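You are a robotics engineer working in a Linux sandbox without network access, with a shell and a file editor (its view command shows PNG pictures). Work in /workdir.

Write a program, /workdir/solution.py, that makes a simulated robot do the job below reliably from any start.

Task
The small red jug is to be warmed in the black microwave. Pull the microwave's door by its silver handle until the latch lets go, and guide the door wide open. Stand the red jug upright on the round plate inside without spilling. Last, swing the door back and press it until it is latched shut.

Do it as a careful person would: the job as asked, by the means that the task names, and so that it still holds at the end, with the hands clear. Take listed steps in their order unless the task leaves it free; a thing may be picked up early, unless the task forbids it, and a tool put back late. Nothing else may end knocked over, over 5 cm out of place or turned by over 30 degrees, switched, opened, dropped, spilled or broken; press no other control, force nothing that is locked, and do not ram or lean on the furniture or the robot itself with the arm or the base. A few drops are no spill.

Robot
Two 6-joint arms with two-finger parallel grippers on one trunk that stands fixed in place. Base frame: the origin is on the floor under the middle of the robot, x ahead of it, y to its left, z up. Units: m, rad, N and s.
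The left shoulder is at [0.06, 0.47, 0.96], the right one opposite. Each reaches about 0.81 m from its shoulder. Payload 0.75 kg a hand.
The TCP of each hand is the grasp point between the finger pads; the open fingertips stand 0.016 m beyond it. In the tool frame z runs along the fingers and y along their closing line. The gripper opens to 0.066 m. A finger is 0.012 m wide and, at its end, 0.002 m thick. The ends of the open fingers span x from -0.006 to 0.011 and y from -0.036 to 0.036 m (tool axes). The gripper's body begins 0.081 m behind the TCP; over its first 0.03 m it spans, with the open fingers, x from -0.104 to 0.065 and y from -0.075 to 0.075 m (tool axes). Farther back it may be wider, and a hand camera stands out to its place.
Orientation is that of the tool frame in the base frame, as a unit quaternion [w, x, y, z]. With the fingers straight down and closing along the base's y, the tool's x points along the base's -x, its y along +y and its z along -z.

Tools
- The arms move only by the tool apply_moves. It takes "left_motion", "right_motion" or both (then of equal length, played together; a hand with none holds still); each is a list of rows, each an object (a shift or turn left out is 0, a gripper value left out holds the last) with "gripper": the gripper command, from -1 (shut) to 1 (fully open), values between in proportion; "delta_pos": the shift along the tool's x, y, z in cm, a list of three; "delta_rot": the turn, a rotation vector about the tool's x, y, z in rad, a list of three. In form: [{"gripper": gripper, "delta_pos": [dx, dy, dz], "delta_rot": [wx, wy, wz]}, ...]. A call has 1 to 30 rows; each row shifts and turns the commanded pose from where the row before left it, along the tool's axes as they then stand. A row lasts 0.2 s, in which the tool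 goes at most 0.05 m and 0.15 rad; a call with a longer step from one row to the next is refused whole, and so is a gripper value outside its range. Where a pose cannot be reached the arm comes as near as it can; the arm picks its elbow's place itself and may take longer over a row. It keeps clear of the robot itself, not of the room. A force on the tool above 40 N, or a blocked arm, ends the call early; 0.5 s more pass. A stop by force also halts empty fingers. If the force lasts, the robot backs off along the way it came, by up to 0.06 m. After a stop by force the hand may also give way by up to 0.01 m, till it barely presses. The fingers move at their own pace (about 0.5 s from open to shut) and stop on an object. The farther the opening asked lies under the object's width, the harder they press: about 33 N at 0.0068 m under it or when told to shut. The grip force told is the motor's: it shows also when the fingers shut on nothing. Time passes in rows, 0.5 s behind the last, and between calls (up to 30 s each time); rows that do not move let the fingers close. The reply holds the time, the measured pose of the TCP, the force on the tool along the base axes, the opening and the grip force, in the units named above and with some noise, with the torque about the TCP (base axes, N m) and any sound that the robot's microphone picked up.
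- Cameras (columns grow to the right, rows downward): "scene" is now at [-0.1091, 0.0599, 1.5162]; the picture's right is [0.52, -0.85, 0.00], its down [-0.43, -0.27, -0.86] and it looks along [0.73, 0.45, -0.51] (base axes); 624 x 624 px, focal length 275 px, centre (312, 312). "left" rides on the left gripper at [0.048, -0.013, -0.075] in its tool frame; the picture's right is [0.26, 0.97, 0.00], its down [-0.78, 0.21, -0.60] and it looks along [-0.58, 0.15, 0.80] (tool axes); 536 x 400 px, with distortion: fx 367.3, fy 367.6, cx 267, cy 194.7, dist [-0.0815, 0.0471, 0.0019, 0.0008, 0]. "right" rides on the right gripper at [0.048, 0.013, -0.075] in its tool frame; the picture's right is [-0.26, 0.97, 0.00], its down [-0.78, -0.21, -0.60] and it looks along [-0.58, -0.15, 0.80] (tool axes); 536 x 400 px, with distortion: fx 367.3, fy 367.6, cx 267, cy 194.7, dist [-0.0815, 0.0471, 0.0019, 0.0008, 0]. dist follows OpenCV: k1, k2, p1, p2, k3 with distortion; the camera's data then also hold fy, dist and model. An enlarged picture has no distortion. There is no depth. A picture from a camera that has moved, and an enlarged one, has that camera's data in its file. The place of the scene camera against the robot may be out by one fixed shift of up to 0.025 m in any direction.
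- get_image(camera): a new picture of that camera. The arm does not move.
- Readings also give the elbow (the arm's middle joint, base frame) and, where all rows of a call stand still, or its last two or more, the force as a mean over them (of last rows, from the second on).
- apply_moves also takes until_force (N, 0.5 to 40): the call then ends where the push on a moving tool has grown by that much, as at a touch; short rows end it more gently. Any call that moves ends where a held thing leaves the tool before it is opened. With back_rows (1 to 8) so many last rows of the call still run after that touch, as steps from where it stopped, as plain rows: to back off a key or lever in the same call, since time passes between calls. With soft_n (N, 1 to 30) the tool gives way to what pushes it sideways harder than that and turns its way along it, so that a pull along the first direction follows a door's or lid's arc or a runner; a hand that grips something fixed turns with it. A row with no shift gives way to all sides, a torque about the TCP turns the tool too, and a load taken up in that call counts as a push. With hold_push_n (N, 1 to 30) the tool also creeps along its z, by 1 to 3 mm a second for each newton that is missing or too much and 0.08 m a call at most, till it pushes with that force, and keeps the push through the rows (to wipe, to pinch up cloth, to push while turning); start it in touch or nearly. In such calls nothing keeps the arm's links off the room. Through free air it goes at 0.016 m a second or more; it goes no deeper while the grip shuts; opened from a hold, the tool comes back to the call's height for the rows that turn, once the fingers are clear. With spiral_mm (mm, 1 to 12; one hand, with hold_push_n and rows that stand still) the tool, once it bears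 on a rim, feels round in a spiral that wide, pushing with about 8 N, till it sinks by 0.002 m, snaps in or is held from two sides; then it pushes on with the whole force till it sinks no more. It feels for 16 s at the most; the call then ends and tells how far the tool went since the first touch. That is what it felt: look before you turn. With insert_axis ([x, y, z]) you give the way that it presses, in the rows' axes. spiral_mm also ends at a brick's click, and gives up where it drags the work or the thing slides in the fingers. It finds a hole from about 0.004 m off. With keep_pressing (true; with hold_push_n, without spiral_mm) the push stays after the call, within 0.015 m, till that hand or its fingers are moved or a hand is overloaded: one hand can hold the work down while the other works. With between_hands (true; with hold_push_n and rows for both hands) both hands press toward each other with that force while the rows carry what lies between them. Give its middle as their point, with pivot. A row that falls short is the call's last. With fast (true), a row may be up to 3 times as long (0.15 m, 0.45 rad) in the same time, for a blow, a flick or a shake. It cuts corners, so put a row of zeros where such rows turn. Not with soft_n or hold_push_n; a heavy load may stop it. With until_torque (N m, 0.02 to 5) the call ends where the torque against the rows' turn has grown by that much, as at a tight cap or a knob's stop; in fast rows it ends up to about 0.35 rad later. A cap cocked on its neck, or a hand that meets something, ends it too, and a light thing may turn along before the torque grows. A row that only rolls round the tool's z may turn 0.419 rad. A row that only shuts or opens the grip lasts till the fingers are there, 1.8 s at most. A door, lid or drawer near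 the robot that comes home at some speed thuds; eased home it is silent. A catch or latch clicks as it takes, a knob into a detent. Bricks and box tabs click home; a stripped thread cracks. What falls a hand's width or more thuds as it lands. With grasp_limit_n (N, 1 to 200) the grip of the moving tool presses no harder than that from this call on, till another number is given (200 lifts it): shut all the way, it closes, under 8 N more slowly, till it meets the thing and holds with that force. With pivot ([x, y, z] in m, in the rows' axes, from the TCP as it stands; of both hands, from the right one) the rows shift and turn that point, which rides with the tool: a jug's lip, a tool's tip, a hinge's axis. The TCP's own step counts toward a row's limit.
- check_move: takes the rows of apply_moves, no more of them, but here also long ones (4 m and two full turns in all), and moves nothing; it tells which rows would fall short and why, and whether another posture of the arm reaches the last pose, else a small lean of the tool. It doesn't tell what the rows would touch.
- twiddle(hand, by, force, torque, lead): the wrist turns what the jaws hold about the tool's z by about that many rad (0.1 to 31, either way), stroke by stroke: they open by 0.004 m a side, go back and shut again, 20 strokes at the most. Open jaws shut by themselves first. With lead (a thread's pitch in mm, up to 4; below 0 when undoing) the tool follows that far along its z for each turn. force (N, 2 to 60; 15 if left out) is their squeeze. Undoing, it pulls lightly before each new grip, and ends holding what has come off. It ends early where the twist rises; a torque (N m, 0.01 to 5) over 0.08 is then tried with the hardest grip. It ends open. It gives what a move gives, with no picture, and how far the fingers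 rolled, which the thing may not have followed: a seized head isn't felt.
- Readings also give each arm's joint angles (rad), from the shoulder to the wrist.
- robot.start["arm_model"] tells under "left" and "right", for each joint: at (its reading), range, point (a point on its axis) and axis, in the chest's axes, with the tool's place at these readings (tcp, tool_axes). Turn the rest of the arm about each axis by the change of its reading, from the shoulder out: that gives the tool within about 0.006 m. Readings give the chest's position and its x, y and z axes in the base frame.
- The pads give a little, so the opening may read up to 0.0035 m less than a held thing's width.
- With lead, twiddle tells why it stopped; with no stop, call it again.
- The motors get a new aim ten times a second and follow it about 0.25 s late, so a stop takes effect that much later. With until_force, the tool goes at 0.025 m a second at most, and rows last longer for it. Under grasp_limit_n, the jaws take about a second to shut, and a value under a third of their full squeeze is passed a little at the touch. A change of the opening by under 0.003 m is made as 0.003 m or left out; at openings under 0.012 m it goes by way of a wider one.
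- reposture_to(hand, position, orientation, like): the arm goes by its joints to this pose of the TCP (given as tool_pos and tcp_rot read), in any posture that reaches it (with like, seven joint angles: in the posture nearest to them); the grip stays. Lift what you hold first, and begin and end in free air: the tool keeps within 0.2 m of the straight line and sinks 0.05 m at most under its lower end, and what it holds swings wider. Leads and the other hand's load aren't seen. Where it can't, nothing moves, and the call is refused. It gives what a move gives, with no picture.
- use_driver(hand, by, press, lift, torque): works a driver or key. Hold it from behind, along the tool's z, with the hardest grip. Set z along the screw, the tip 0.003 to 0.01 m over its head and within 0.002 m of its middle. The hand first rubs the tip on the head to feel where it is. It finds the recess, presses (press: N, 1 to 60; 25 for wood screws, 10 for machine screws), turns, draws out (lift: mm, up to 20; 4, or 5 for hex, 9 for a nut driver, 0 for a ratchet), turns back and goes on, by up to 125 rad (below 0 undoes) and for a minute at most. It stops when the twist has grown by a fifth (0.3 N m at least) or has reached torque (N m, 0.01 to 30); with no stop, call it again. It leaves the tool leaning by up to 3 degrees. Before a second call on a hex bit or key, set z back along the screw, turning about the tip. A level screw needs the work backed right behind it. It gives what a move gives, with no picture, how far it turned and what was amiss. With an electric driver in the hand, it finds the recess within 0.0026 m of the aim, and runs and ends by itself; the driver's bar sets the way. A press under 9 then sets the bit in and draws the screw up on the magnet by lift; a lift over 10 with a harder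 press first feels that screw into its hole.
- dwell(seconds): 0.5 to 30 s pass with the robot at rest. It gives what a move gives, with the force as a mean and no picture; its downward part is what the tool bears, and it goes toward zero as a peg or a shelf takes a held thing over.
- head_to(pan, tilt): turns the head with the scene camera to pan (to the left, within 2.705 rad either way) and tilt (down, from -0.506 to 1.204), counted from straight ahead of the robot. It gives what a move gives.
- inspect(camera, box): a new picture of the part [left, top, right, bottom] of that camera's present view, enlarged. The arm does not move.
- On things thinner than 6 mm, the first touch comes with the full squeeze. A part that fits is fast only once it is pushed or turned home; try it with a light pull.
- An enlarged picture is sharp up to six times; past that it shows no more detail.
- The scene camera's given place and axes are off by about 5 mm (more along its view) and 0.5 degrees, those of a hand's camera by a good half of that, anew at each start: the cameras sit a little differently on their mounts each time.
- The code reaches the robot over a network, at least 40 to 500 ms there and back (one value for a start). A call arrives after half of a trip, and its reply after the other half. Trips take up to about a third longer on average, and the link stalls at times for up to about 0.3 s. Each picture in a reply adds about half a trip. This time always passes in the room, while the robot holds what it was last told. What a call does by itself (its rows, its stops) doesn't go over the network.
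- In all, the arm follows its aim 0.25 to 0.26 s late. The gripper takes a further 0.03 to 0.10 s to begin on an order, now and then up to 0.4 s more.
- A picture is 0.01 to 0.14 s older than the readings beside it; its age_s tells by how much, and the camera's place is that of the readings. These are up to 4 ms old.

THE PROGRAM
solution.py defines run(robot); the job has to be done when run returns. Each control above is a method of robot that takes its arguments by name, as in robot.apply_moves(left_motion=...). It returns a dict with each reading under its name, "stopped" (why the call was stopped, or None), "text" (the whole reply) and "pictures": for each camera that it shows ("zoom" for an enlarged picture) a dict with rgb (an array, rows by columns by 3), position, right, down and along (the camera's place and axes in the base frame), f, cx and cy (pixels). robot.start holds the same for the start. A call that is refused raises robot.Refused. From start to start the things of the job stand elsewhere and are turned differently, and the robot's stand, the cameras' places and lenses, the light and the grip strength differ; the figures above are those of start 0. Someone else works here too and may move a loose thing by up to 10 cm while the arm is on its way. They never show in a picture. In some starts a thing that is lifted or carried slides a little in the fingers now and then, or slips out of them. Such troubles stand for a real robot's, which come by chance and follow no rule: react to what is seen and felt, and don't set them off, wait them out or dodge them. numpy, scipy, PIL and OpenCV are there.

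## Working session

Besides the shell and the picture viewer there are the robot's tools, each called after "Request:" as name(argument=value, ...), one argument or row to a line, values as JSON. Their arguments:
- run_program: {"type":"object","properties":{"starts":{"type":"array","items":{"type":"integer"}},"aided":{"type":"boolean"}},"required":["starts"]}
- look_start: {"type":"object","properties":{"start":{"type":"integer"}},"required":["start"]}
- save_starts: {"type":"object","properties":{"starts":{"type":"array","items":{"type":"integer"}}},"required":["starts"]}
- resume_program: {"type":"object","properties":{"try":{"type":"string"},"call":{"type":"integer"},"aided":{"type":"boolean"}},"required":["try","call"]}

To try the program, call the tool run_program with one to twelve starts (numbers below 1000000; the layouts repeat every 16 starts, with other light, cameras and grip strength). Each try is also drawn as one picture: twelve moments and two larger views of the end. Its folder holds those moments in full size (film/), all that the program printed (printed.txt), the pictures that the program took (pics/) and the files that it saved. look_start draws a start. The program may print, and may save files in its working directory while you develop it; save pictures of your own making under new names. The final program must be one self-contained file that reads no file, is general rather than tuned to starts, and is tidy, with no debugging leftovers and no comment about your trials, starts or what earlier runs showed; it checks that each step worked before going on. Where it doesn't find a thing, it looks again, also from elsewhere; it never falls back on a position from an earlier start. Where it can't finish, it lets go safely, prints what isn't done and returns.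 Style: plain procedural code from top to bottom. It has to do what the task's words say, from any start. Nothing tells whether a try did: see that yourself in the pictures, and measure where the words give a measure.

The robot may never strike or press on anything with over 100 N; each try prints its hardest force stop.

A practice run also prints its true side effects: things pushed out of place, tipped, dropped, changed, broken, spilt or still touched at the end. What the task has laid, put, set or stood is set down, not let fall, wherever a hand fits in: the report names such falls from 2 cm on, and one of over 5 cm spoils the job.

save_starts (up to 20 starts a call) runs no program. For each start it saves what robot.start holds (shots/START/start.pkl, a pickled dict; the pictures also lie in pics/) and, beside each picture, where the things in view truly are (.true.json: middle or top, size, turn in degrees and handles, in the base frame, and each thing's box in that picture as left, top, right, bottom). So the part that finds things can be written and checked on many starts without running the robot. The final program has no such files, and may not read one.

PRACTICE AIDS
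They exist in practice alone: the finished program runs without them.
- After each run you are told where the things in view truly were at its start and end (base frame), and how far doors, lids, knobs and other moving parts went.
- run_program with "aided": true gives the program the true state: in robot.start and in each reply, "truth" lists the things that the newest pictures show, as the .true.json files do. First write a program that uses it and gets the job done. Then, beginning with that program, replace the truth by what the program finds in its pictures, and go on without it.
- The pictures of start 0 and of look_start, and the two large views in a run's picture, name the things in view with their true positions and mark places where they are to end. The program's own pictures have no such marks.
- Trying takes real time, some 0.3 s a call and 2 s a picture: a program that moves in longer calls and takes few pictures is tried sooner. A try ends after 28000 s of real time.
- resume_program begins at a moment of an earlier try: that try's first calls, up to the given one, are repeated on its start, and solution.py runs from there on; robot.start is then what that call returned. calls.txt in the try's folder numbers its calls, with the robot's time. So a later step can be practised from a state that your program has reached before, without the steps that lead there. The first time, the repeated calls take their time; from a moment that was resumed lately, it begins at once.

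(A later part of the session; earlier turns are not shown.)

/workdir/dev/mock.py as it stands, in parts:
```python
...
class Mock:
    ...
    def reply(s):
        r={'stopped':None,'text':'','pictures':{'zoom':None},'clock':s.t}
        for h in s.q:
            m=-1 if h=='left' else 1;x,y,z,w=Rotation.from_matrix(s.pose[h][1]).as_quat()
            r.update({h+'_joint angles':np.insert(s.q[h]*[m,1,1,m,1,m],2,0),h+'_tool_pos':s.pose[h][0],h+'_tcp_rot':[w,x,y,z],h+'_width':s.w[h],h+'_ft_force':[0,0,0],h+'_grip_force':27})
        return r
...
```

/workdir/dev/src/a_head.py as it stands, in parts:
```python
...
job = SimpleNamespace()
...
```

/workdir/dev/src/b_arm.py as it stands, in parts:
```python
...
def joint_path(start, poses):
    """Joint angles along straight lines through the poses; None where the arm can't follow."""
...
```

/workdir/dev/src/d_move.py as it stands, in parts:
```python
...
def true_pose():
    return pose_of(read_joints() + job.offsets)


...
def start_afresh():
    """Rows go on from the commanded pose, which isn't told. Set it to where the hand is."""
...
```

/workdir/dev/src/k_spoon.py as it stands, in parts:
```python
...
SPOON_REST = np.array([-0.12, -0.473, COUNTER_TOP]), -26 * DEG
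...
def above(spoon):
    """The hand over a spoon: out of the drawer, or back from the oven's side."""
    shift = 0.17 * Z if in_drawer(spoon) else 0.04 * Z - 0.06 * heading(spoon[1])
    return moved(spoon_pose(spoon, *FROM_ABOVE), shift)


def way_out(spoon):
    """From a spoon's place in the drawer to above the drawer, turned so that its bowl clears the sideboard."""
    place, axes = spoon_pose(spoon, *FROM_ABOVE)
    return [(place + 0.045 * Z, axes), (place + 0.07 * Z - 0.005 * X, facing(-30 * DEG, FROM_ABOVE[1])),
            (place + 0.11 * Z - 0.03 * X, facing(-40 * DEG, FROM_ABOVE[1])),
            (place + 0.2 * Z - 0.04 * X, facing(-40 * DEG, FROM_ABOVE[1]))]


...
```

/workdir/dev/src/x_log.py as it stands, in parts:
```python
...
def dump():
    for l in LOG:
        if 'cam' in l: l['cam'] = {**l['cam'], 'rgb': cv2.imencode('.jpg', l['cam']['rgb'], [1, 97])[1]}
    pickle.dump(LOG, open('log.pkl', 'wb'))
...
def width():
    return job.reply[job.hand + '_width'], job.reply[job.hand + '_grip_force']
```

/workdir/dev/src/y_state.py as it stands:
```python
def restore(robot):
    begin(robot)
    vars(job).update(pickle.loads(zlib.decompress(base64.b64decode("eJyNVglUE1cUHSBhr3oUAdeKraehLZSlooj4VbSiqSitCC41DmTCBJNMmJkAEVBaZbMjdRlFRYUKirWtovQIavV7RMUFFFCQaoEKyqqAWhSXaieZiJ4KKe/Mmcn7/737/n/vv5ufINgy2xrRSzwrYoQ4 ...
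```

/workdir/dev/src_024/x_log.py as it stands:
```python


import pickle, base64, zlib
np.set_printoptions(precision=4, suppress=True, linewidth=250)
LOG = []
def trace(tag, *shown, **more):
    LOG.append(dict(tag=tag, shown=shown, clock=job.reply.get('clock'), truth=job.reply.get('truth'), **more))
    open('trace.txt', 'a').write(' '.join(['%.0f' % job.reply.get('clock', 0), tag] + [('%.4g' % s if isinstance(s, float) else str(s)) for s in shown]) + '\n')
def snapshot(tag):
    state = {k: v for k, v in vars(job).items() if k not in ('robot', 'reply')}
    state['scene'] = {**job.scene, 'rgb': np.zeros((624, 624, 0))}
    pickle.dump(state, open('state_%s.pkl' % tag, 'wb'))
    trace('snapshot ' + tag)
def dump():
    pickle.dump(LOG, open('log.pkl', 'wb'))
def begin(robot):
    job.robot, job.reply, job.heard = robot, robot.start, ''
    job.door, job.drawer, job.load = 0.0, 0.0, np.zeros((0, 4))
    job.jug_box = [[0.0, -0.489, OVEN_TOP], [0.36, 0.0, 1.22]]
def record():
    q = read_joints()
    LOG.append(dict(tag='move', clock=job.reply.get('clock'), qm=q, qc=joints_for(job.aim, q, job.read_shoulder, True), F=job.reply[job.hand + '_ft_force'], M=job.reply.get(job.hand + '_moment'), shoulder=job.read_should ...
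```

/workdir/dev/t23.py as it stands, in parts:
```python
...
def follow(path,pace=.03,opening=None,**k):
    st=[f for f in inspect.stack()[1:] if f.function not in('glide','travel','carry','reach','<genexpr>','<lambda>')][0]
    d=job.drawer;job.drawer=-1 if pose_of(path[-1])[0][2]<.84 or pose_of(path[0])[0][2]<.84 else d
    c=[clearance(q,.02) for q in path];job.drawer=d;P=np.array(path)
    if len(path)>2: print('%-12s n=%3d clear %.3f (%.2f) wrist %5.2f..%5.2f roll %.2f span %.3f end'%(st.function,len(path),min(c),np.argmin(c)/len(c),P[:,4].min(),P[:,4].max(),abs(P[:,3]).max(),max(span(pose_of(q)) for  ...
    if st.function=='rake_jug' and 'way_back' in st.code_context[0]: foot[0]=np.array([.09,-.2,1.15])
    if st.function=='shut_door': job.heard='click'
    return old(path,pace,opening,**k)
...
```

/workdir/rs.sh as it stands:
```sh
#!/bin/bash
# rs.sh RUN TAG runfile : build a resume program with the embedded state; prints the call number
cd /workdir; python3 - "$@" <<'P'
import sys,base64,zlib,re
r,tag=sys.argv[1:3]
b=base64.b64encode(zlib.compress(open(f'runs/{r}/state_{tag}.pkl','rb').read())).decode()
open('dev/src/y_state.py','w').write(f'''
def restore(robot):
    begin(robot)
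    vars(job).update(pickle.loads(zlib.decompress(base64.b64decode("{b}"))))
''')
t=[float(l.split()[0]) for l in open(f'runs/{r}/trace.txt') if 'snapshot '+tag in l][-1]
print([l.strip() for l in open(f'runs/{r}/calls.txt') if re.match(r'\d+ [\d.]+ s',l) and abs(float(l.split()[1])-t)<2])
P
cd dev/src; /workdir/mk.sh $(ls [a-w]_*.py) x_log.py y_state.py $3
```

```bash
cd /workdir
cat > dev/src/e12.py <<'E'
def run(robot):
    restore(robot)
    try:
        start_afresh()
        path = joint_path(job.q, way_out(job.spoon_home) + [above(SPOON_REST)])
        for k in range(0, len(path) - 2, 2):
            follow(path[k:k + 3], 0.015)
            print(k, job.reply['clock'], true_pose()[0], width(), job.stopped)
            if width()[0] < 0.004:
                break
    finally:
        dump()
E
./rs.sh 027_start51 drawer e12.py
```

```text
['57 103.6 s apply_moves', '58 103.8 s get_image']
```

Request:
resume_program(
  try="027_start51",
  call=70,
)

```text
start 51: the program ran to its end; ended at 132 s after 13 calls; force stops 0; side effects: best spoon was pushed out of place; sideboard drawer1 was changed; picture: runs/031_start51/film.png
truly, at the start (base frame, m): microwave door middle [0.646, 0.536, 1.011], turned to 0.0 degrees (shut 0.0, open 100.0); starter culture jug middle [0.818, 0.277, 1.183], turned -17.0 degrees; microwave plate top [0.826, 0.528, 0.912], turned -90.0 degrees; microwave time dial middle [0.621, 0.292, 1.017], turned to -0.0 degrees (shut 0.0, open 330.0); microwave stop button middle [0.63, 0.314, 0.909], slid to -0.0 (shut 0.0, open 0.002); microwave start button middle [0.63, 0.27, 0.909], slid to -0.0 (shut 0.0, open 0.002)
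truly, at the end (base frame, m): microwave door middle [0.445, 0.714, 1.011], turned to 91.6 degrees (shut 0.0, open 100.0); starter culture jug middle [0.818, 0.277, 1.183], turned -17.0 degrees; microwave plate top [0.826, 0.528, 0.912], turned -90.0 degrees; spoon middle [0.444, 0.511, 0.701], turned -54.0 degrees; first sideboard drawer middle [0.517, 0.49, 0.721], slid to 0.2319 (shut 0.0, open 0.32); spoon middle [0.497, 0.425, 0.698], turned 0.0 degrees; fork middle [0.497, 0.541, 0.696], turned -1.0 degrees; spoon middle [0.497, 0.376, 0.698], turned -1.0 degrees; fork middle [0.499, 0.59, 0.696], turned 0.0 degrees; spoon middle [0.499, 0.329, 0.698], turned 1.0 degrees; fork middle [0.498, 0.637, 0.696], turned 0.0 degrees; fork middle [0.498, 0.684, 0.696], turned -1.0 degrees; microwave stop button middle [0.63, 0.314, 0.909], slid to -0.0 (shut 0.0, open 0.002); microwave start button middle [0.63, 0.27, 0.909], slid to -0.0 (shut 0.0, open 0.002); microwave time dial middle [0.621, 0.292, 1.017], turned to -0.0 degrees (shut 0.0, open 330.0); microwave turntable middle [0.826, 0.528, 0.908], turned to 0.0 degrees (shut 0.0, open 90.0)
truly, parts that move: microwave door turns from 0 (shut) to 100 (open) degrees: 0 at the start, 0 to 91.6 on the way, 91.6 at the end; microwave time dial turns from 0 (shut) to 330 (open) degrees: -0 at the start, -0 to -0 on the way, -0 at the end; microwave stop button slides from 0 (shut) to 2 (open) mm: -0 at the start, -0 to -0 on the way, -0 at the end; microwave start button slides from 0 (shut) to 2 (open) mm: -0 at the start, -0 to -0 on the way, -0 at the end; rice cooker heat dial turns from 210 (shut) to 0 (open) degrees: 210 at the start, 210 to 210 on the way, 210 at the end; microwave turntable turns from 0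 (shut) to 90 (open) degrees: 0 at the start, 0 to 0 on the way, 0 at the end; second sideboard drawer slides from 0 (shut) to 320 (open) mm: 0 at the start, 0 to 0 on the way, 0 at the end; first sideboard drawer slides from 0 (shut) to 320 (open) mm: 0 at the start, 0 to 231.9 on the way, 231.9 at the end
0 120.1 [-0.1609 -0.2489  0.7586] (0.0087, 23.7) None
2 121.3 [-0.1629 -0.2493  0.7607] (0.0087, 23.8) None
4 122.3 [-0.1649 -0.2492  0.7633] (0.0087, 24.1) None
6 123.4 [-0.1661 -0.2491  0.7673] (0.0087, 24.2) None
8 124.7 [-0.1647 -0.2481  0.7719] (0.0087, 24.7) None
10 125.8 [-0.1642 -0.2487  0.7754] (0.0087, 23.9) None
12 127.0 [-0.166  -0.2493  0.7782] (0.0087, 24.3) None
14 128.1 [-0.1714 -0.2495  0.7878] (0.0087, 23.9) None
16 129.1 [-0.1811 -0.2496  0.804 ] (0.0087, 23.9) None
18 130.2 [-0.1914 -0.2489  0.8204] (0.0099, 0.2) None
20 132.2 [-0.1927 -0.2483  0.8224] (0.0, 18.5) stopped in row 1 (left hand): the held thing left the tool; the commanded pose is now the measured one
```

```bash
cd /workdir; ls; ls dev dev/src; wc -l dev/src/*.py; cat b.sh rs.sh
```

```text
__pycache__
b.sh
dev
m.png
m1.png
mk.sh
mont.py
pics
rs.sh
runs
shots
solution.py
start0
dev:
ana.py
e1.py
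e2.py
e3.py
e4.py
e5.py
e6.py
e7.py
e8.py
ed.py
jugdata.py
jugs.pkl
lib.py
lib2.py
lib3.py
logs.py
marks.py
mock.py
mv.py
obs.pkl
show.py
sol_027.py
src
src_024
src_026
stands.py
t1.py
t10.py
t11.py
t12.py
t13.py
t14.py
t15.py
t16.py
t17.py
t18.py
t19.py
t2.py
t20.py
t21.py
t22.py
t23.py
t24.py
t25.py
t26.py
t3.py
t4.py
t5.py
t6.py
t7.py
t8.py
t9.py
vis.py

dev/src:
a_head.py
b_arm.py
c_room.py
d_move.py
e10.py
e11.py
e12.py
e9.py
e_see.py
f_oven.py
g_door.py
h_findjug.py
i_carry.py
j_drawer.py
k_spoon.py
m_run.py
r1.py
r2.py
r3.py
r4.py
r5.py
x_log.py
y_state.py
   43 dev/src/a_head.py
  102 dev/src/b_arm.py
   70 dev/src/c_room.py
  198 dev/src/d_move.py
   20 dev/src/e10.py
   14 dev/src/e11.py
   12 dev/src/e12.py
   24 dev/src/e9.py
   99 dev/src/e_see.py
  170 dev/src/f_oven.py
   92 dev/src/g_door.py
  140 dev/src/h_findjug.py
  106 dev/src/i_carry.py
   53 dev/src/j_drawer.py
  202 dev/src/k_spoon.py
   59 dev/src/m_run.py
   15 dev/src/r1.py
   19 dev/src/r2.py
   21 dev/src/r3.py
    5 dev/src/r4.py
   35 dev/src/r5.py
   26 dev/src/x_log.py
    4 dev/src/y_state.py
 1529 total
#!/bin/bash
cd /workdir/dev/src; /workdir/mk.sh $(ls [a-w]_*.py) x_log.py $1
#!/bin/bash
# rs.sh RUN TAG runfile : build a resume program with the embedded state; prints the call number
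cd /workdir; python3 - "$@" <<'P'
import sys,base64,zlib,re
r,tag=sys.argv[1:3]
b=base64.b64encode(zlib.compress(open(f'runs/{r}/state_{tag}.pkl','rb').read())).decode()
open('dev/src/y_state.py','w').write(f'''
def restore(robot):
    begin(robot)
    vars(job).update(pickle.loads(zlib.decompress(base64.b64decode("{b}"))))
''')
t=[float(l.split()[0]) for l in open(f'runs/{r}/trace.txt') if 'snapshot '+tag in l][-1]
print([l.strip() for l in open(f'runs/{r}/calls.txt') if re.match(r'\d+ [\d.]+ s',l) and abs(float(l.split()[1])-t)<2])
P
cd dev/src; /workdir/mk.sh $(ls [a-w]_*.py) x_log.py y_state.py $3
```

```bash
cd /workdir/dev/src; cat a_head.py b_arm.py c_room.py d_move.py
```

```text
"""Open the microwave, stand the red jug on its plate and latch the door again.

Places are given in the oven's frame: the origin is on the floor under the door's hinge, x points
into the oven, y to its left and z up. A pose is a pair of the TCP's place and the tool's axes.
"""
from contextlib import suppress
from types import SimpleNamespace

import cv2
import numpy as np
from scipy.optimize import least_squares, minimize
from scipy.spatial.transform import Rotation

DEG = np.pi / 180
X, Y, Z = np.eye(3)
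job = SimpleNamespace()


def require(holds, trouble):
    if not holds:
        raise RuntimeError(trouble)


def about(axis, angle):
    c, s = np.cos(angle), np.sin(angle)
    if axis == 'x':
        return np.array([[1, 0, 0], [0, c, -s], [0, s, c]])
    if axis == 'y':
        return np.array([[c, 0, s], [0, 1, 0], [-s, 0, c]])
    return np.array([[c, -s, 0], [s, c, 0], [0, 0, 1]])


def wrap(angle):
    return (angle + np.pi) % (2 * np.pi) - np.pi


def heading(yaw):
    return np.array([np.cos(yaw), np.sin(yaw), 0.0])


def turn_between(axes, other):
    return Rotation.from_matrix(axes.T @ other).as_rotvec()


# ---------------------------------------------------------------- the arm's geometry

UPPER_ARM, FOREARM, HAND, ELBOW_SET = 0.3059, 0.3, 0.2, 0.1974
FINGERTIP = 0.016
LONGEST = 0.6045
JOINT_LOW = np.array([-2.95, -1.75, 0.3, -2.95, -1.75, -2.95])
JOINT_HIGH = np.array([2.95, 1.17, 3.0, 2.95, 2.12, 2.95])
LEVEL = np.array([[0.0, 0, 1], [0, 1, 0], [-1, 0, 0]])


def facing(yaw, pitch, roll=0.0):
    """Tool axes for fingers that point along yaw and downward by pitch."""
    return about('z', yaw) @ about('y', pitch) @ LEVEL @ about('z', roll)


def bearing(point):
    return np.arctan2(point[1] - job.shoulder[1], point[0] - job.shoulder[0])


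def distance(point):
    return np.hypot(point[0] - job.shoulder[0], point[1] - job.shoulder[1])


def span(pose):
    """How far the wrist is from the shoulder."""
    return np.linalg.norm(pose[0] - HAND * pose[1][:, 2] - job.shoulder)


def links(q, shoulder):
    """The elbow, the wrist, and the axes of the waist, the rolled forearm and the tool."""
    waist = about('z', q[0])
    elbow = shoulder + UPPER_ARM * waist @ about('y', q[1] + ELBOW_SET - np.pi / 2)[:, 0]
    forearm = waist @ about('y', q[1] + q[2] - np.pi / 2) @ about('x', q[3])
    tool = forearm @ about('y', q[4]) @ about('x', q[5]) @ LEVEL
    return elbow, elbow + FOREARM * forearm[:, 0], waist, forearm, tool


def pose_of(q, shoulder=None):
    _, wrist, _, _, tool = links(q, job.shoulder if shoulder is None else shoulder)
    return wrist + HAND * tool[:, 2], tool


def joints_for(pose, near, shoulder, damped):
    """Joint angles for a pose. Damped, the forearm is kept from spinning at a straight wrist."""
    place, axes = pose
    along = axes[:, 2]
    for _ in range(3 if damped else 1):
        wrist = place - HAND * along - shoulder
        far = np.clip(np.linalg.norm(wrist), 0.03, UPPER_ARM + FOREARM - 1e-4)
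        rise = np.arctan2(wrist[2], np.hypot(wrist[0], wrist[1]))
        upper = rise + np.arccos((UPPER_ARM ** 2 + far ** 2 - FOREARM ** 2) / (2 * UPPER_ARM * far))
        fore = rise - np.arccos((FOREARM ** 2 + far ** 2 - UPPER_ARM ** 2) / (2 * FOREARM * far))
        waist = near[0] + wrap(np.arctan2(wrist[1], wrist[0]) - near[0])
        frame = about('z', waist) @ about('y', -fore)
        z = frame.T @ axes[:, 2]
        share = min(1.0, (z[1] ** 2 + z[2] ** 2) / 0.03) if damped else 1.0
        roll = near[3] + share * wrap(2 * (np.arctan2(z[1], -z[2]) - near[3])) / 2
        if np.hypot(z[1], z[2]) < 1e-4:
            roll = near[3]
        pitch = np.arctan2(z[1] * np.sin(roll) - z[2] * np.cos(roll), z[0])
        frame = frame @ about('x', roll) @ about('y', pitch)
        along = frame[:, 0]
        if share == 1.0:
            break
    twist = np.arctan2(frame[:, 2] @ axes[:, 1], frame[:, 1] @ axes[:, 1])
    lift = np.pi / 2 - ELBOW_SET - upper
    return np.array([waist, lift, np.pi / 2 - lift - fore, roll, pitch, near[5] + wrap(twist - near[5])])


def solve(pose, near=None):
    """Joint angles that reach the pose, going on from near if it is given; None if there are none."""
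    if span(pose) > LONGEST:
        return None
    q = joints_for(pose, job.offsets if near is None else near, job.shoulder, near is not None)
    return q if np.all((JOINT_LOW < q - job.offsets) & (q - job.offsets < JOINT_HIGH)) else None


def joint_path(start, poses):
    """Joint angles along straight lines through the poses; None where the arm can't follow."""
    path, (place, axes) = [start], pose_of(start)
    for end, end_axes in poses:
        turn = turn_between(axes, end_axes)
        count = int(max(np.linalg.norm(end - place) / 0.01, np.linalg.norm(turn) / 0.04)) + 1
        for share in np.arange(1, count + 1) / count:
            pose = place + share * (end - place), axes @ Rotation.from_rotvec(share * turn).as_matrix()
            path.append(solve(pose, path[-1]))
            if path[-1] is None or np.abs(path[-1] - path[-2]).max() > 0.5:
                return None
        place, axes = end, end_axes
    return path


def joint_ramp(*stops):
    """Joint angles from stop to stop. The forearm rolls only while the wrist is bent."""
    path = [stops[0]]
    for start, end in zip(stops, stops[1:]):
        ramp = np.linspace(start, end, int(np.abs(end - start).max() / 0.025) + 2)[1:]
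        bent = np.cumsum(np.clip(np.abs(ramp[:, 4]) - 0.25, 0.001, 0.3))
        ramp[:, 3::2] = start[3::2] + np.outer(bent / bent[-1], (end - start)[3::2])
        path.extend(ramp)
    return path


# ---------------------------------------------------------------- the room

COUNTER_TOP, OVEN_TOP = 0.86, 1.15
PLATE = np.array([0.194, -0.195, 0.912])
FURNITURE = np.array([[[-0.06, -2.5, 0.0], [0.6, 0.06, COUNTER_TOP]],       # sideboard
                      [[0.028, -0.4, 0.8], [0.4, 0.0, PLATE[2]]],           # the oven's floor
                      [[0.028, -0.4, 1.127], [0.4, 0.0, OVEN_TOP]],         # roof
                      [[0.028, -0.025, 0.8], [0.4, 0.0, OVEN_TOP]],         # left wall
                      [[0.0, -0.489, 0.8], [0.4, -0.368, OVEN_TOP]],        # right wall
                      [[-0.02, -0.452, 0.995], [0.0, -0.41, 1.04]],         # dial
                      [[0.04, -0.95, 0.8], [0.4, -0.58, 1.12]],             # rice cooker
                      [[0.2, -2.5, 1.42], [0.6, 0.1, 2.0]]])                # shelves
DOOR = np.array([[[0.0, -0.374, 0.872], [0.028, 0.0, OVEN_TOP]],            # leaf
                 [[-0.045, -0.354, 0.915], [0.0, -0.34, 1.105]]])           # handle
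NOWHERE = np.zeros((2, 3))
PLATFORM = np.array([[[-1.0, -0.75, 0.0], [0.21, 0.75, 0.83]]])             # in the base frame
FOOT = np.array([[[-0.06, -0.06, -0.15], [0.06, 0.06, 0.08]]])              # round the shoulder
HAND_BALLS = np.array([[0.0, -0.06, -0.096, 0.023], [0.0, 0.0, -0.1, 0.032], [0.0, 0.06, -0.096, 0.023],
                       [0.046, -0.01, -0.082, 0.019], [0.046, 0.01, -0.082, 0.019],
                       [-0.077, 0.0, -0.112, 0.03], [-0.042, 0.0, -0.135, 0.022],
                       [0.0, 0.0, -0.15, 0.035], [0.0, 0.0, -0.2, 0.04]])
FINGER_BALLS = np.array([[0.002, 0.002, 0.01, 0.006], [0.0, 0.007, -0.012, 0.009],
                         [0.0, 0.012, -0.036, 0.014], [0.0, 0.016, -0.062, 0.018]])


def balls(q, opening):
    """Centres and radii of balls that cover the arm; those of the two fingers come first."""
    elbow, wrist, waist, _, tool = links(q, job.shoulder)
    upper_arm = 0.3 * waist @ about('y', q[1])[:, 2]
    finger = FINGER_BALLS + [0, opening / 2, 0, 0]
    hand = np.vstack([finger, finger * [1, -1, 1, 1], HAND_BALLS, job.load])
    share = np.linspace(0, 1, 7)[:, None]
    centres = np.vstack([wrist + (hand[:, :3] + HAND * Z) @ tool.T, elbow + share * (wrist - elbow),
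                         job.shoulder + share[2:] * upper_arm])
    return centres, np.r_[hand[:, 3], 0.045, [0.035] * 6, [0.025] * 4, 0.04]


def gap(points, boxes):
    beyond = np.maximum(boxes[:, 0] - points[:, None], points[:, None] - boxes[:, 1])
    return (np.linalg.norm(np.maximum(beyond, 0), axis=2) + np.minimum(beyond.max(2), 0)).min(1)


def clearance(q, opening=0.066, door=DOOR, angle=None):
    centres, radii = balls(q, opening)
    drawer = [[-0.09 - job.drawer, -0.45, 0.68], [0.0, -0.01, 0.815]]
    gaps = np.minimum.reduce([gap(centres, np.array([*FURNITURE, drawer, job.jug_box])),
                              gap(centres @ about('z', -(job.door if angle is None else angle)), door),
                              gap((centres - job.shoulder) @ job.base_axes + job.read_shoulder, PLATFORM)])
    own_foot = gap(centres[:-12] - job.shoulder, FOOT) - radii[:-12]
    return min((gaps - radii).min(), own_foot.min())


def route(goal):
    """The shortest of many joint paths to the goal that keeps clear of the room."""
    start, dice = job.q, np.random.default_rng(0)
    need = min(0.025, clearance(start) - 0.004, clearance(goal) - 0.004)
    weight = np.array([1.5, 1.5, 1.0, 0.3, 0.6, 0.2])

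    def posture(like):
        return like * [1, 0, 0, 1, 0, 1] + dice.uniform([-0.4, -1.0, 0.7, 0, 0.3, 0], [0.4, 0.4, 2.4, 0, 2.0, 0])

    ways = [[start, goal]] + [[start, posture((start + goal) / 2), goal] for _ in range(150)]
    ways += [[start, posture(start), posture(goal), goal] for _ in range(600)]
    for way in sorted(ways, key=lambda stops: np.linalg.norm(np.diff(stops, axis=0) * weight, axis=1).sum()):
        path = joint_ramp(*way)
        if all(clearance(q) > need for q in path[::9] + path):
            return path
    require(False, 'there is no free way for the arm')

# ---------------------------------------------------------------- moving

def read_pose(reply):
    w, x, y, z = reply[job.hand + '_tcp_rot']
    return np.array(reply[job.hand + '_tool_pos']), Rotation.from_quat([x, y, z, w]).as_matrix()


def read_joints():
    """The joint angles as the motors read them, sharpened by the steadier reading of the pose."""
    mirror = -1 if job.hand == 'left' else 1
    rough = np.delete(job.reply[job.hand + '_joint angles'], 2) * [mirror, 1, 1, mirror, 1, mirror]
    return joints_for(read_pose(job.reply), rough, job.read_shoulder, True)


def true_pose():
    return pose_of(read_joints() + job.offsets)


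def holds(narrowest, widest):
    return narrowest < job.reply[job.hand + '_width'] < widest and job.reply[job.hand + '_grip_force'] > 6


def start_afresh():
    """Rows go on from the commanded pose, which isn't told. Set it to where the hand is."""
    job.aim, job.q, job.slip = read_pose(job.reply), read_joints() + job.offsets, np.zeros(6)
    pose = {'position': job.reply[job.hand + '_tool_pos'], 'orientation': job.reply[job.hand + '_tcp_rot']}
    with suppress(job.robot.Refused):
        job.reply = job.robot.reposture_to(hand=job.hand, like=job.reply[job.hand + '_joint angles'], **pose)
        trace('afresh', job.reply['stopped'], read_joints() + job.offsets - job.q)


def send(rows):
    """One call of the arm. False if it was cut short."""
    job.reply = job.robot.apply_moves(**{job.hand + '_motion': rows})
    job.heard += ''.join(line for line in job.reply['text'].splitlines() if line.startswith('heard'))
    job.stopped = job.reply['stopped']
    if job.stopped or 'out of reach' in job.reply['text']:
        trace('cut', job.reply['stopped'], [l for l in job.reply['text'].splitlines() if 'reach' in l or 'stop' in l], len(rows), job.q, read_joints() + job.offsets)
        start_afresh()
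        return False
    record()
    return True


def friction_lead(q):
    """How far the command has to lie from q for the joints to stand there, by how they last moved."""
    lever = distance(links(q, job.shoulder)[1])
    friction = np.array([0.15, 0.44 + 1.5 * lever, 0.43, 0.2, 0.2, 0.2])
    sag = np.array([0, 3.2 * lever - 0.5, 0.3, 0, 0, 0])
    return (job.slip * friction - sag) * DEG + ((1 + job.slip) * job.trim[0] + (1 - job.slip) * job.trim[1]) / 2


def rows_along(path, pace):
    """The rows that take the command along a joint path, pace metres a row and finer at a straight wrist."""
    steps = []
    for before, q in zip(path, path[1:]):
        job.slip = np.clip(job.slip + (q - before) / 0.003, -1, 1)
        steps.append(q - job.offsets + friction_lead(q))
    poses = [pose_of(q, job.read_shoulder) for q in steps]
    rows, last = [], joints_for(job.aim, path[0] - job.offsets, job.read_shoulder, True)

    def size(k):
        turning = 0.05 if last[4] * steps[k][4] < 0.01 else 0.25
        return max(np.linalg.norm(poses[k][0] - job.aim[0]) / pace, np.abs(steps[k] - last)[:3].max() / turning,
                   np.linalg.norm(turn_between(job.aim[1], poses[k][1])) / min(0.14, 4 * pace),
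                   np.abs(steps[k] - last)[3:].max() / 0.25)

    for k, (place, axes) in enumerate(poses):
        if k + 1 < len(poses) and size(k + 1) <= 1:
            continue
        count = int(size(k)) + 1
        shift, turn = (place - job.aim[0]) / count, turn_between(job.aim[1], axes) / count
        for part in range(count):
            now = job.aim[1] @ Rotation.from_rotvec(part * turn).as_matrix()
            rows.append({'delta_pos': (100 * shift @ now).tolist(), 'delta_rot': turn.tolist()})
        job.aim, last = (place, axes), steps[k]
    return rows


def follow(path, pace=0.03, opening=None):
    """Drive along a joint path, taking it up again where the arm falls short. False if the arm was stopped."""
    for _ in range(3):
        rows, job.q = rows_along(path, pace), path[-1]
        if opening is not None:
            rows[0]['gripper'] = opening / 0.033 - 1
        if all(send(rows[k:k + 30]) for k in range(0, len(rows), 30)):
            return True
        if job.stopped:
            break
        ahead = min(np.abs(np.array(path) - job.q)[:, [0, 1, 2, 4]].sum(1).argmin() + 6, len(path) - 1)
        path = joint_ramp(job.q, path[ahead]) + path[ahead + 1:]
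    return False


def settle(within=0.0015):
    """Trim the command until the hand stands where the last move meant it to. False if it is held up."""
    place, axes = pose_of(job.q)
    for attempt in range(8):
        now, now_axes = true_pose()
        miss = max(np.linalg.norm(now - place), np.linalg.norm(turn_between(now_axes, axes)) / 6)
        if miss < within + 0.0004 * attempt:
            trace('settle', attempt, 1000 * miss, np.degrees(job.trim).round(2).tolist())
            return True
        error = job.q - read_joints() - job.offsets
        error += error[3] * max(1 - 2 * abs(job.q[4]), 0) * np.array([0, 0, 0, -1, 0, 1])
        shares = np.array([1 + job.slip, 1 - job.slip]) / 2
        job.trim = np.clip(job.trim + shares * np.clip(error, -0.012, 0.012), -0.025, 0.025)
        job.slip = np.where(np.abs(error) > 0.001, np.sign(error), job.slip)
        if not follow([job.q, job.q], 0.008):
            break
    trace('unsettled', attempt, 1000 * miss, np.degrees(job.trim).round(2).tolist())
    job.trim = np.zeros((2, 6))
    return False


def travel(pose, opening=None):
    """Go to a pose through free air."""
    goal = solve(pose)
    require(goal is not None, 'a pose is out of reach')
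    require(any(follow(route(goal), 0.04, opening) for _ in range(3)), 'the arm was stopped on its way')


def glide(*poses, pace=0.02, opening=None):
    """Go along straight lines through the poses. False if the arm was stopped."""
    path = joint_path(job.q, poses)
    require(path is not None, "the arm can't follow a line")
    return follow(path, pace, opening)


def reach(*poses, **options):
    return glide(*poses, **options) and settle()


def carry(poses, pace):
    """Glide through the poses from the nearest one on, and once more if the arm is stopped."""
    for _ in range(2):
        nearest = np.argmin([np.linalg.norm(place - pose_of(job.q)[0]) for place, _ in poses])
        if glide(*poses[nearest:], pace=pace):
            return True
    return False


def touch_down(pose, above):
    """Lower the hand, from that far above the pose, till it follows no more.

    The higher it stalls, the farther the command goes on before that is taken for a touch.
    """
    glide(moved(pose, above * Z), pace=0.01)
    for height in np.arange(above, -0.011, -0.003) - 0.003:
        before = true_pose()[0][2] - pose[0][2]
        glide(moved(pose, height * Z), pace=0.004)
        now = true_pose()[0][2] - pose[0][2]
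        trace('down', 1000 * height, 1000 * (true_pose()[0] - pose[0]), job.reply[job.hand + '_ft_force'])
        if before - now < 0.001 and now - height > 0.0025 + np.clip(now, 0, 0.012):
            break


def hold(points, radii):
    """Count balls round these points as part of the hand."""
    place, axes = true_pose()
    job.load = np.c_[(np.reshape(points, (-1, 3)) - place) @ axes, radii]


def grip(opening):
    send([{'gripper': opening / 0.033 - 1}])


def shut_on(narrowest, widest):
    grip(0.0)
    return holds(narrowest, widest)


def let_go(opening):
    """Stop pressing or pulling, and open the fingers. Gives the hand's pose."""
    job.q, job.slip = read_joints() + job.offsets, np.zeros(6)
    follow([job.q, job.q])
    grip(opening)
    hold([], [])
    return pose_of(job.q)


def moved(pose, shift):
    return pose[0] + shift, pose[1]


def backed(pose, length):
    return moved(pose, -length * pose[1][:, 2])


def in_plane(place, pitch):
    """The pose at a place with the fingers pointing straight away from the shoulder."""
    return place, facing(bearing(place), pitch)


def plane_line(places, pitch):
    return [in_plane(place, pitch) for start, end in zip(places, places[1:])
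            for place in np.linspace(start, end, int(np.linalg.norm(end - start) / 0.02) + 2)[1:]]
```

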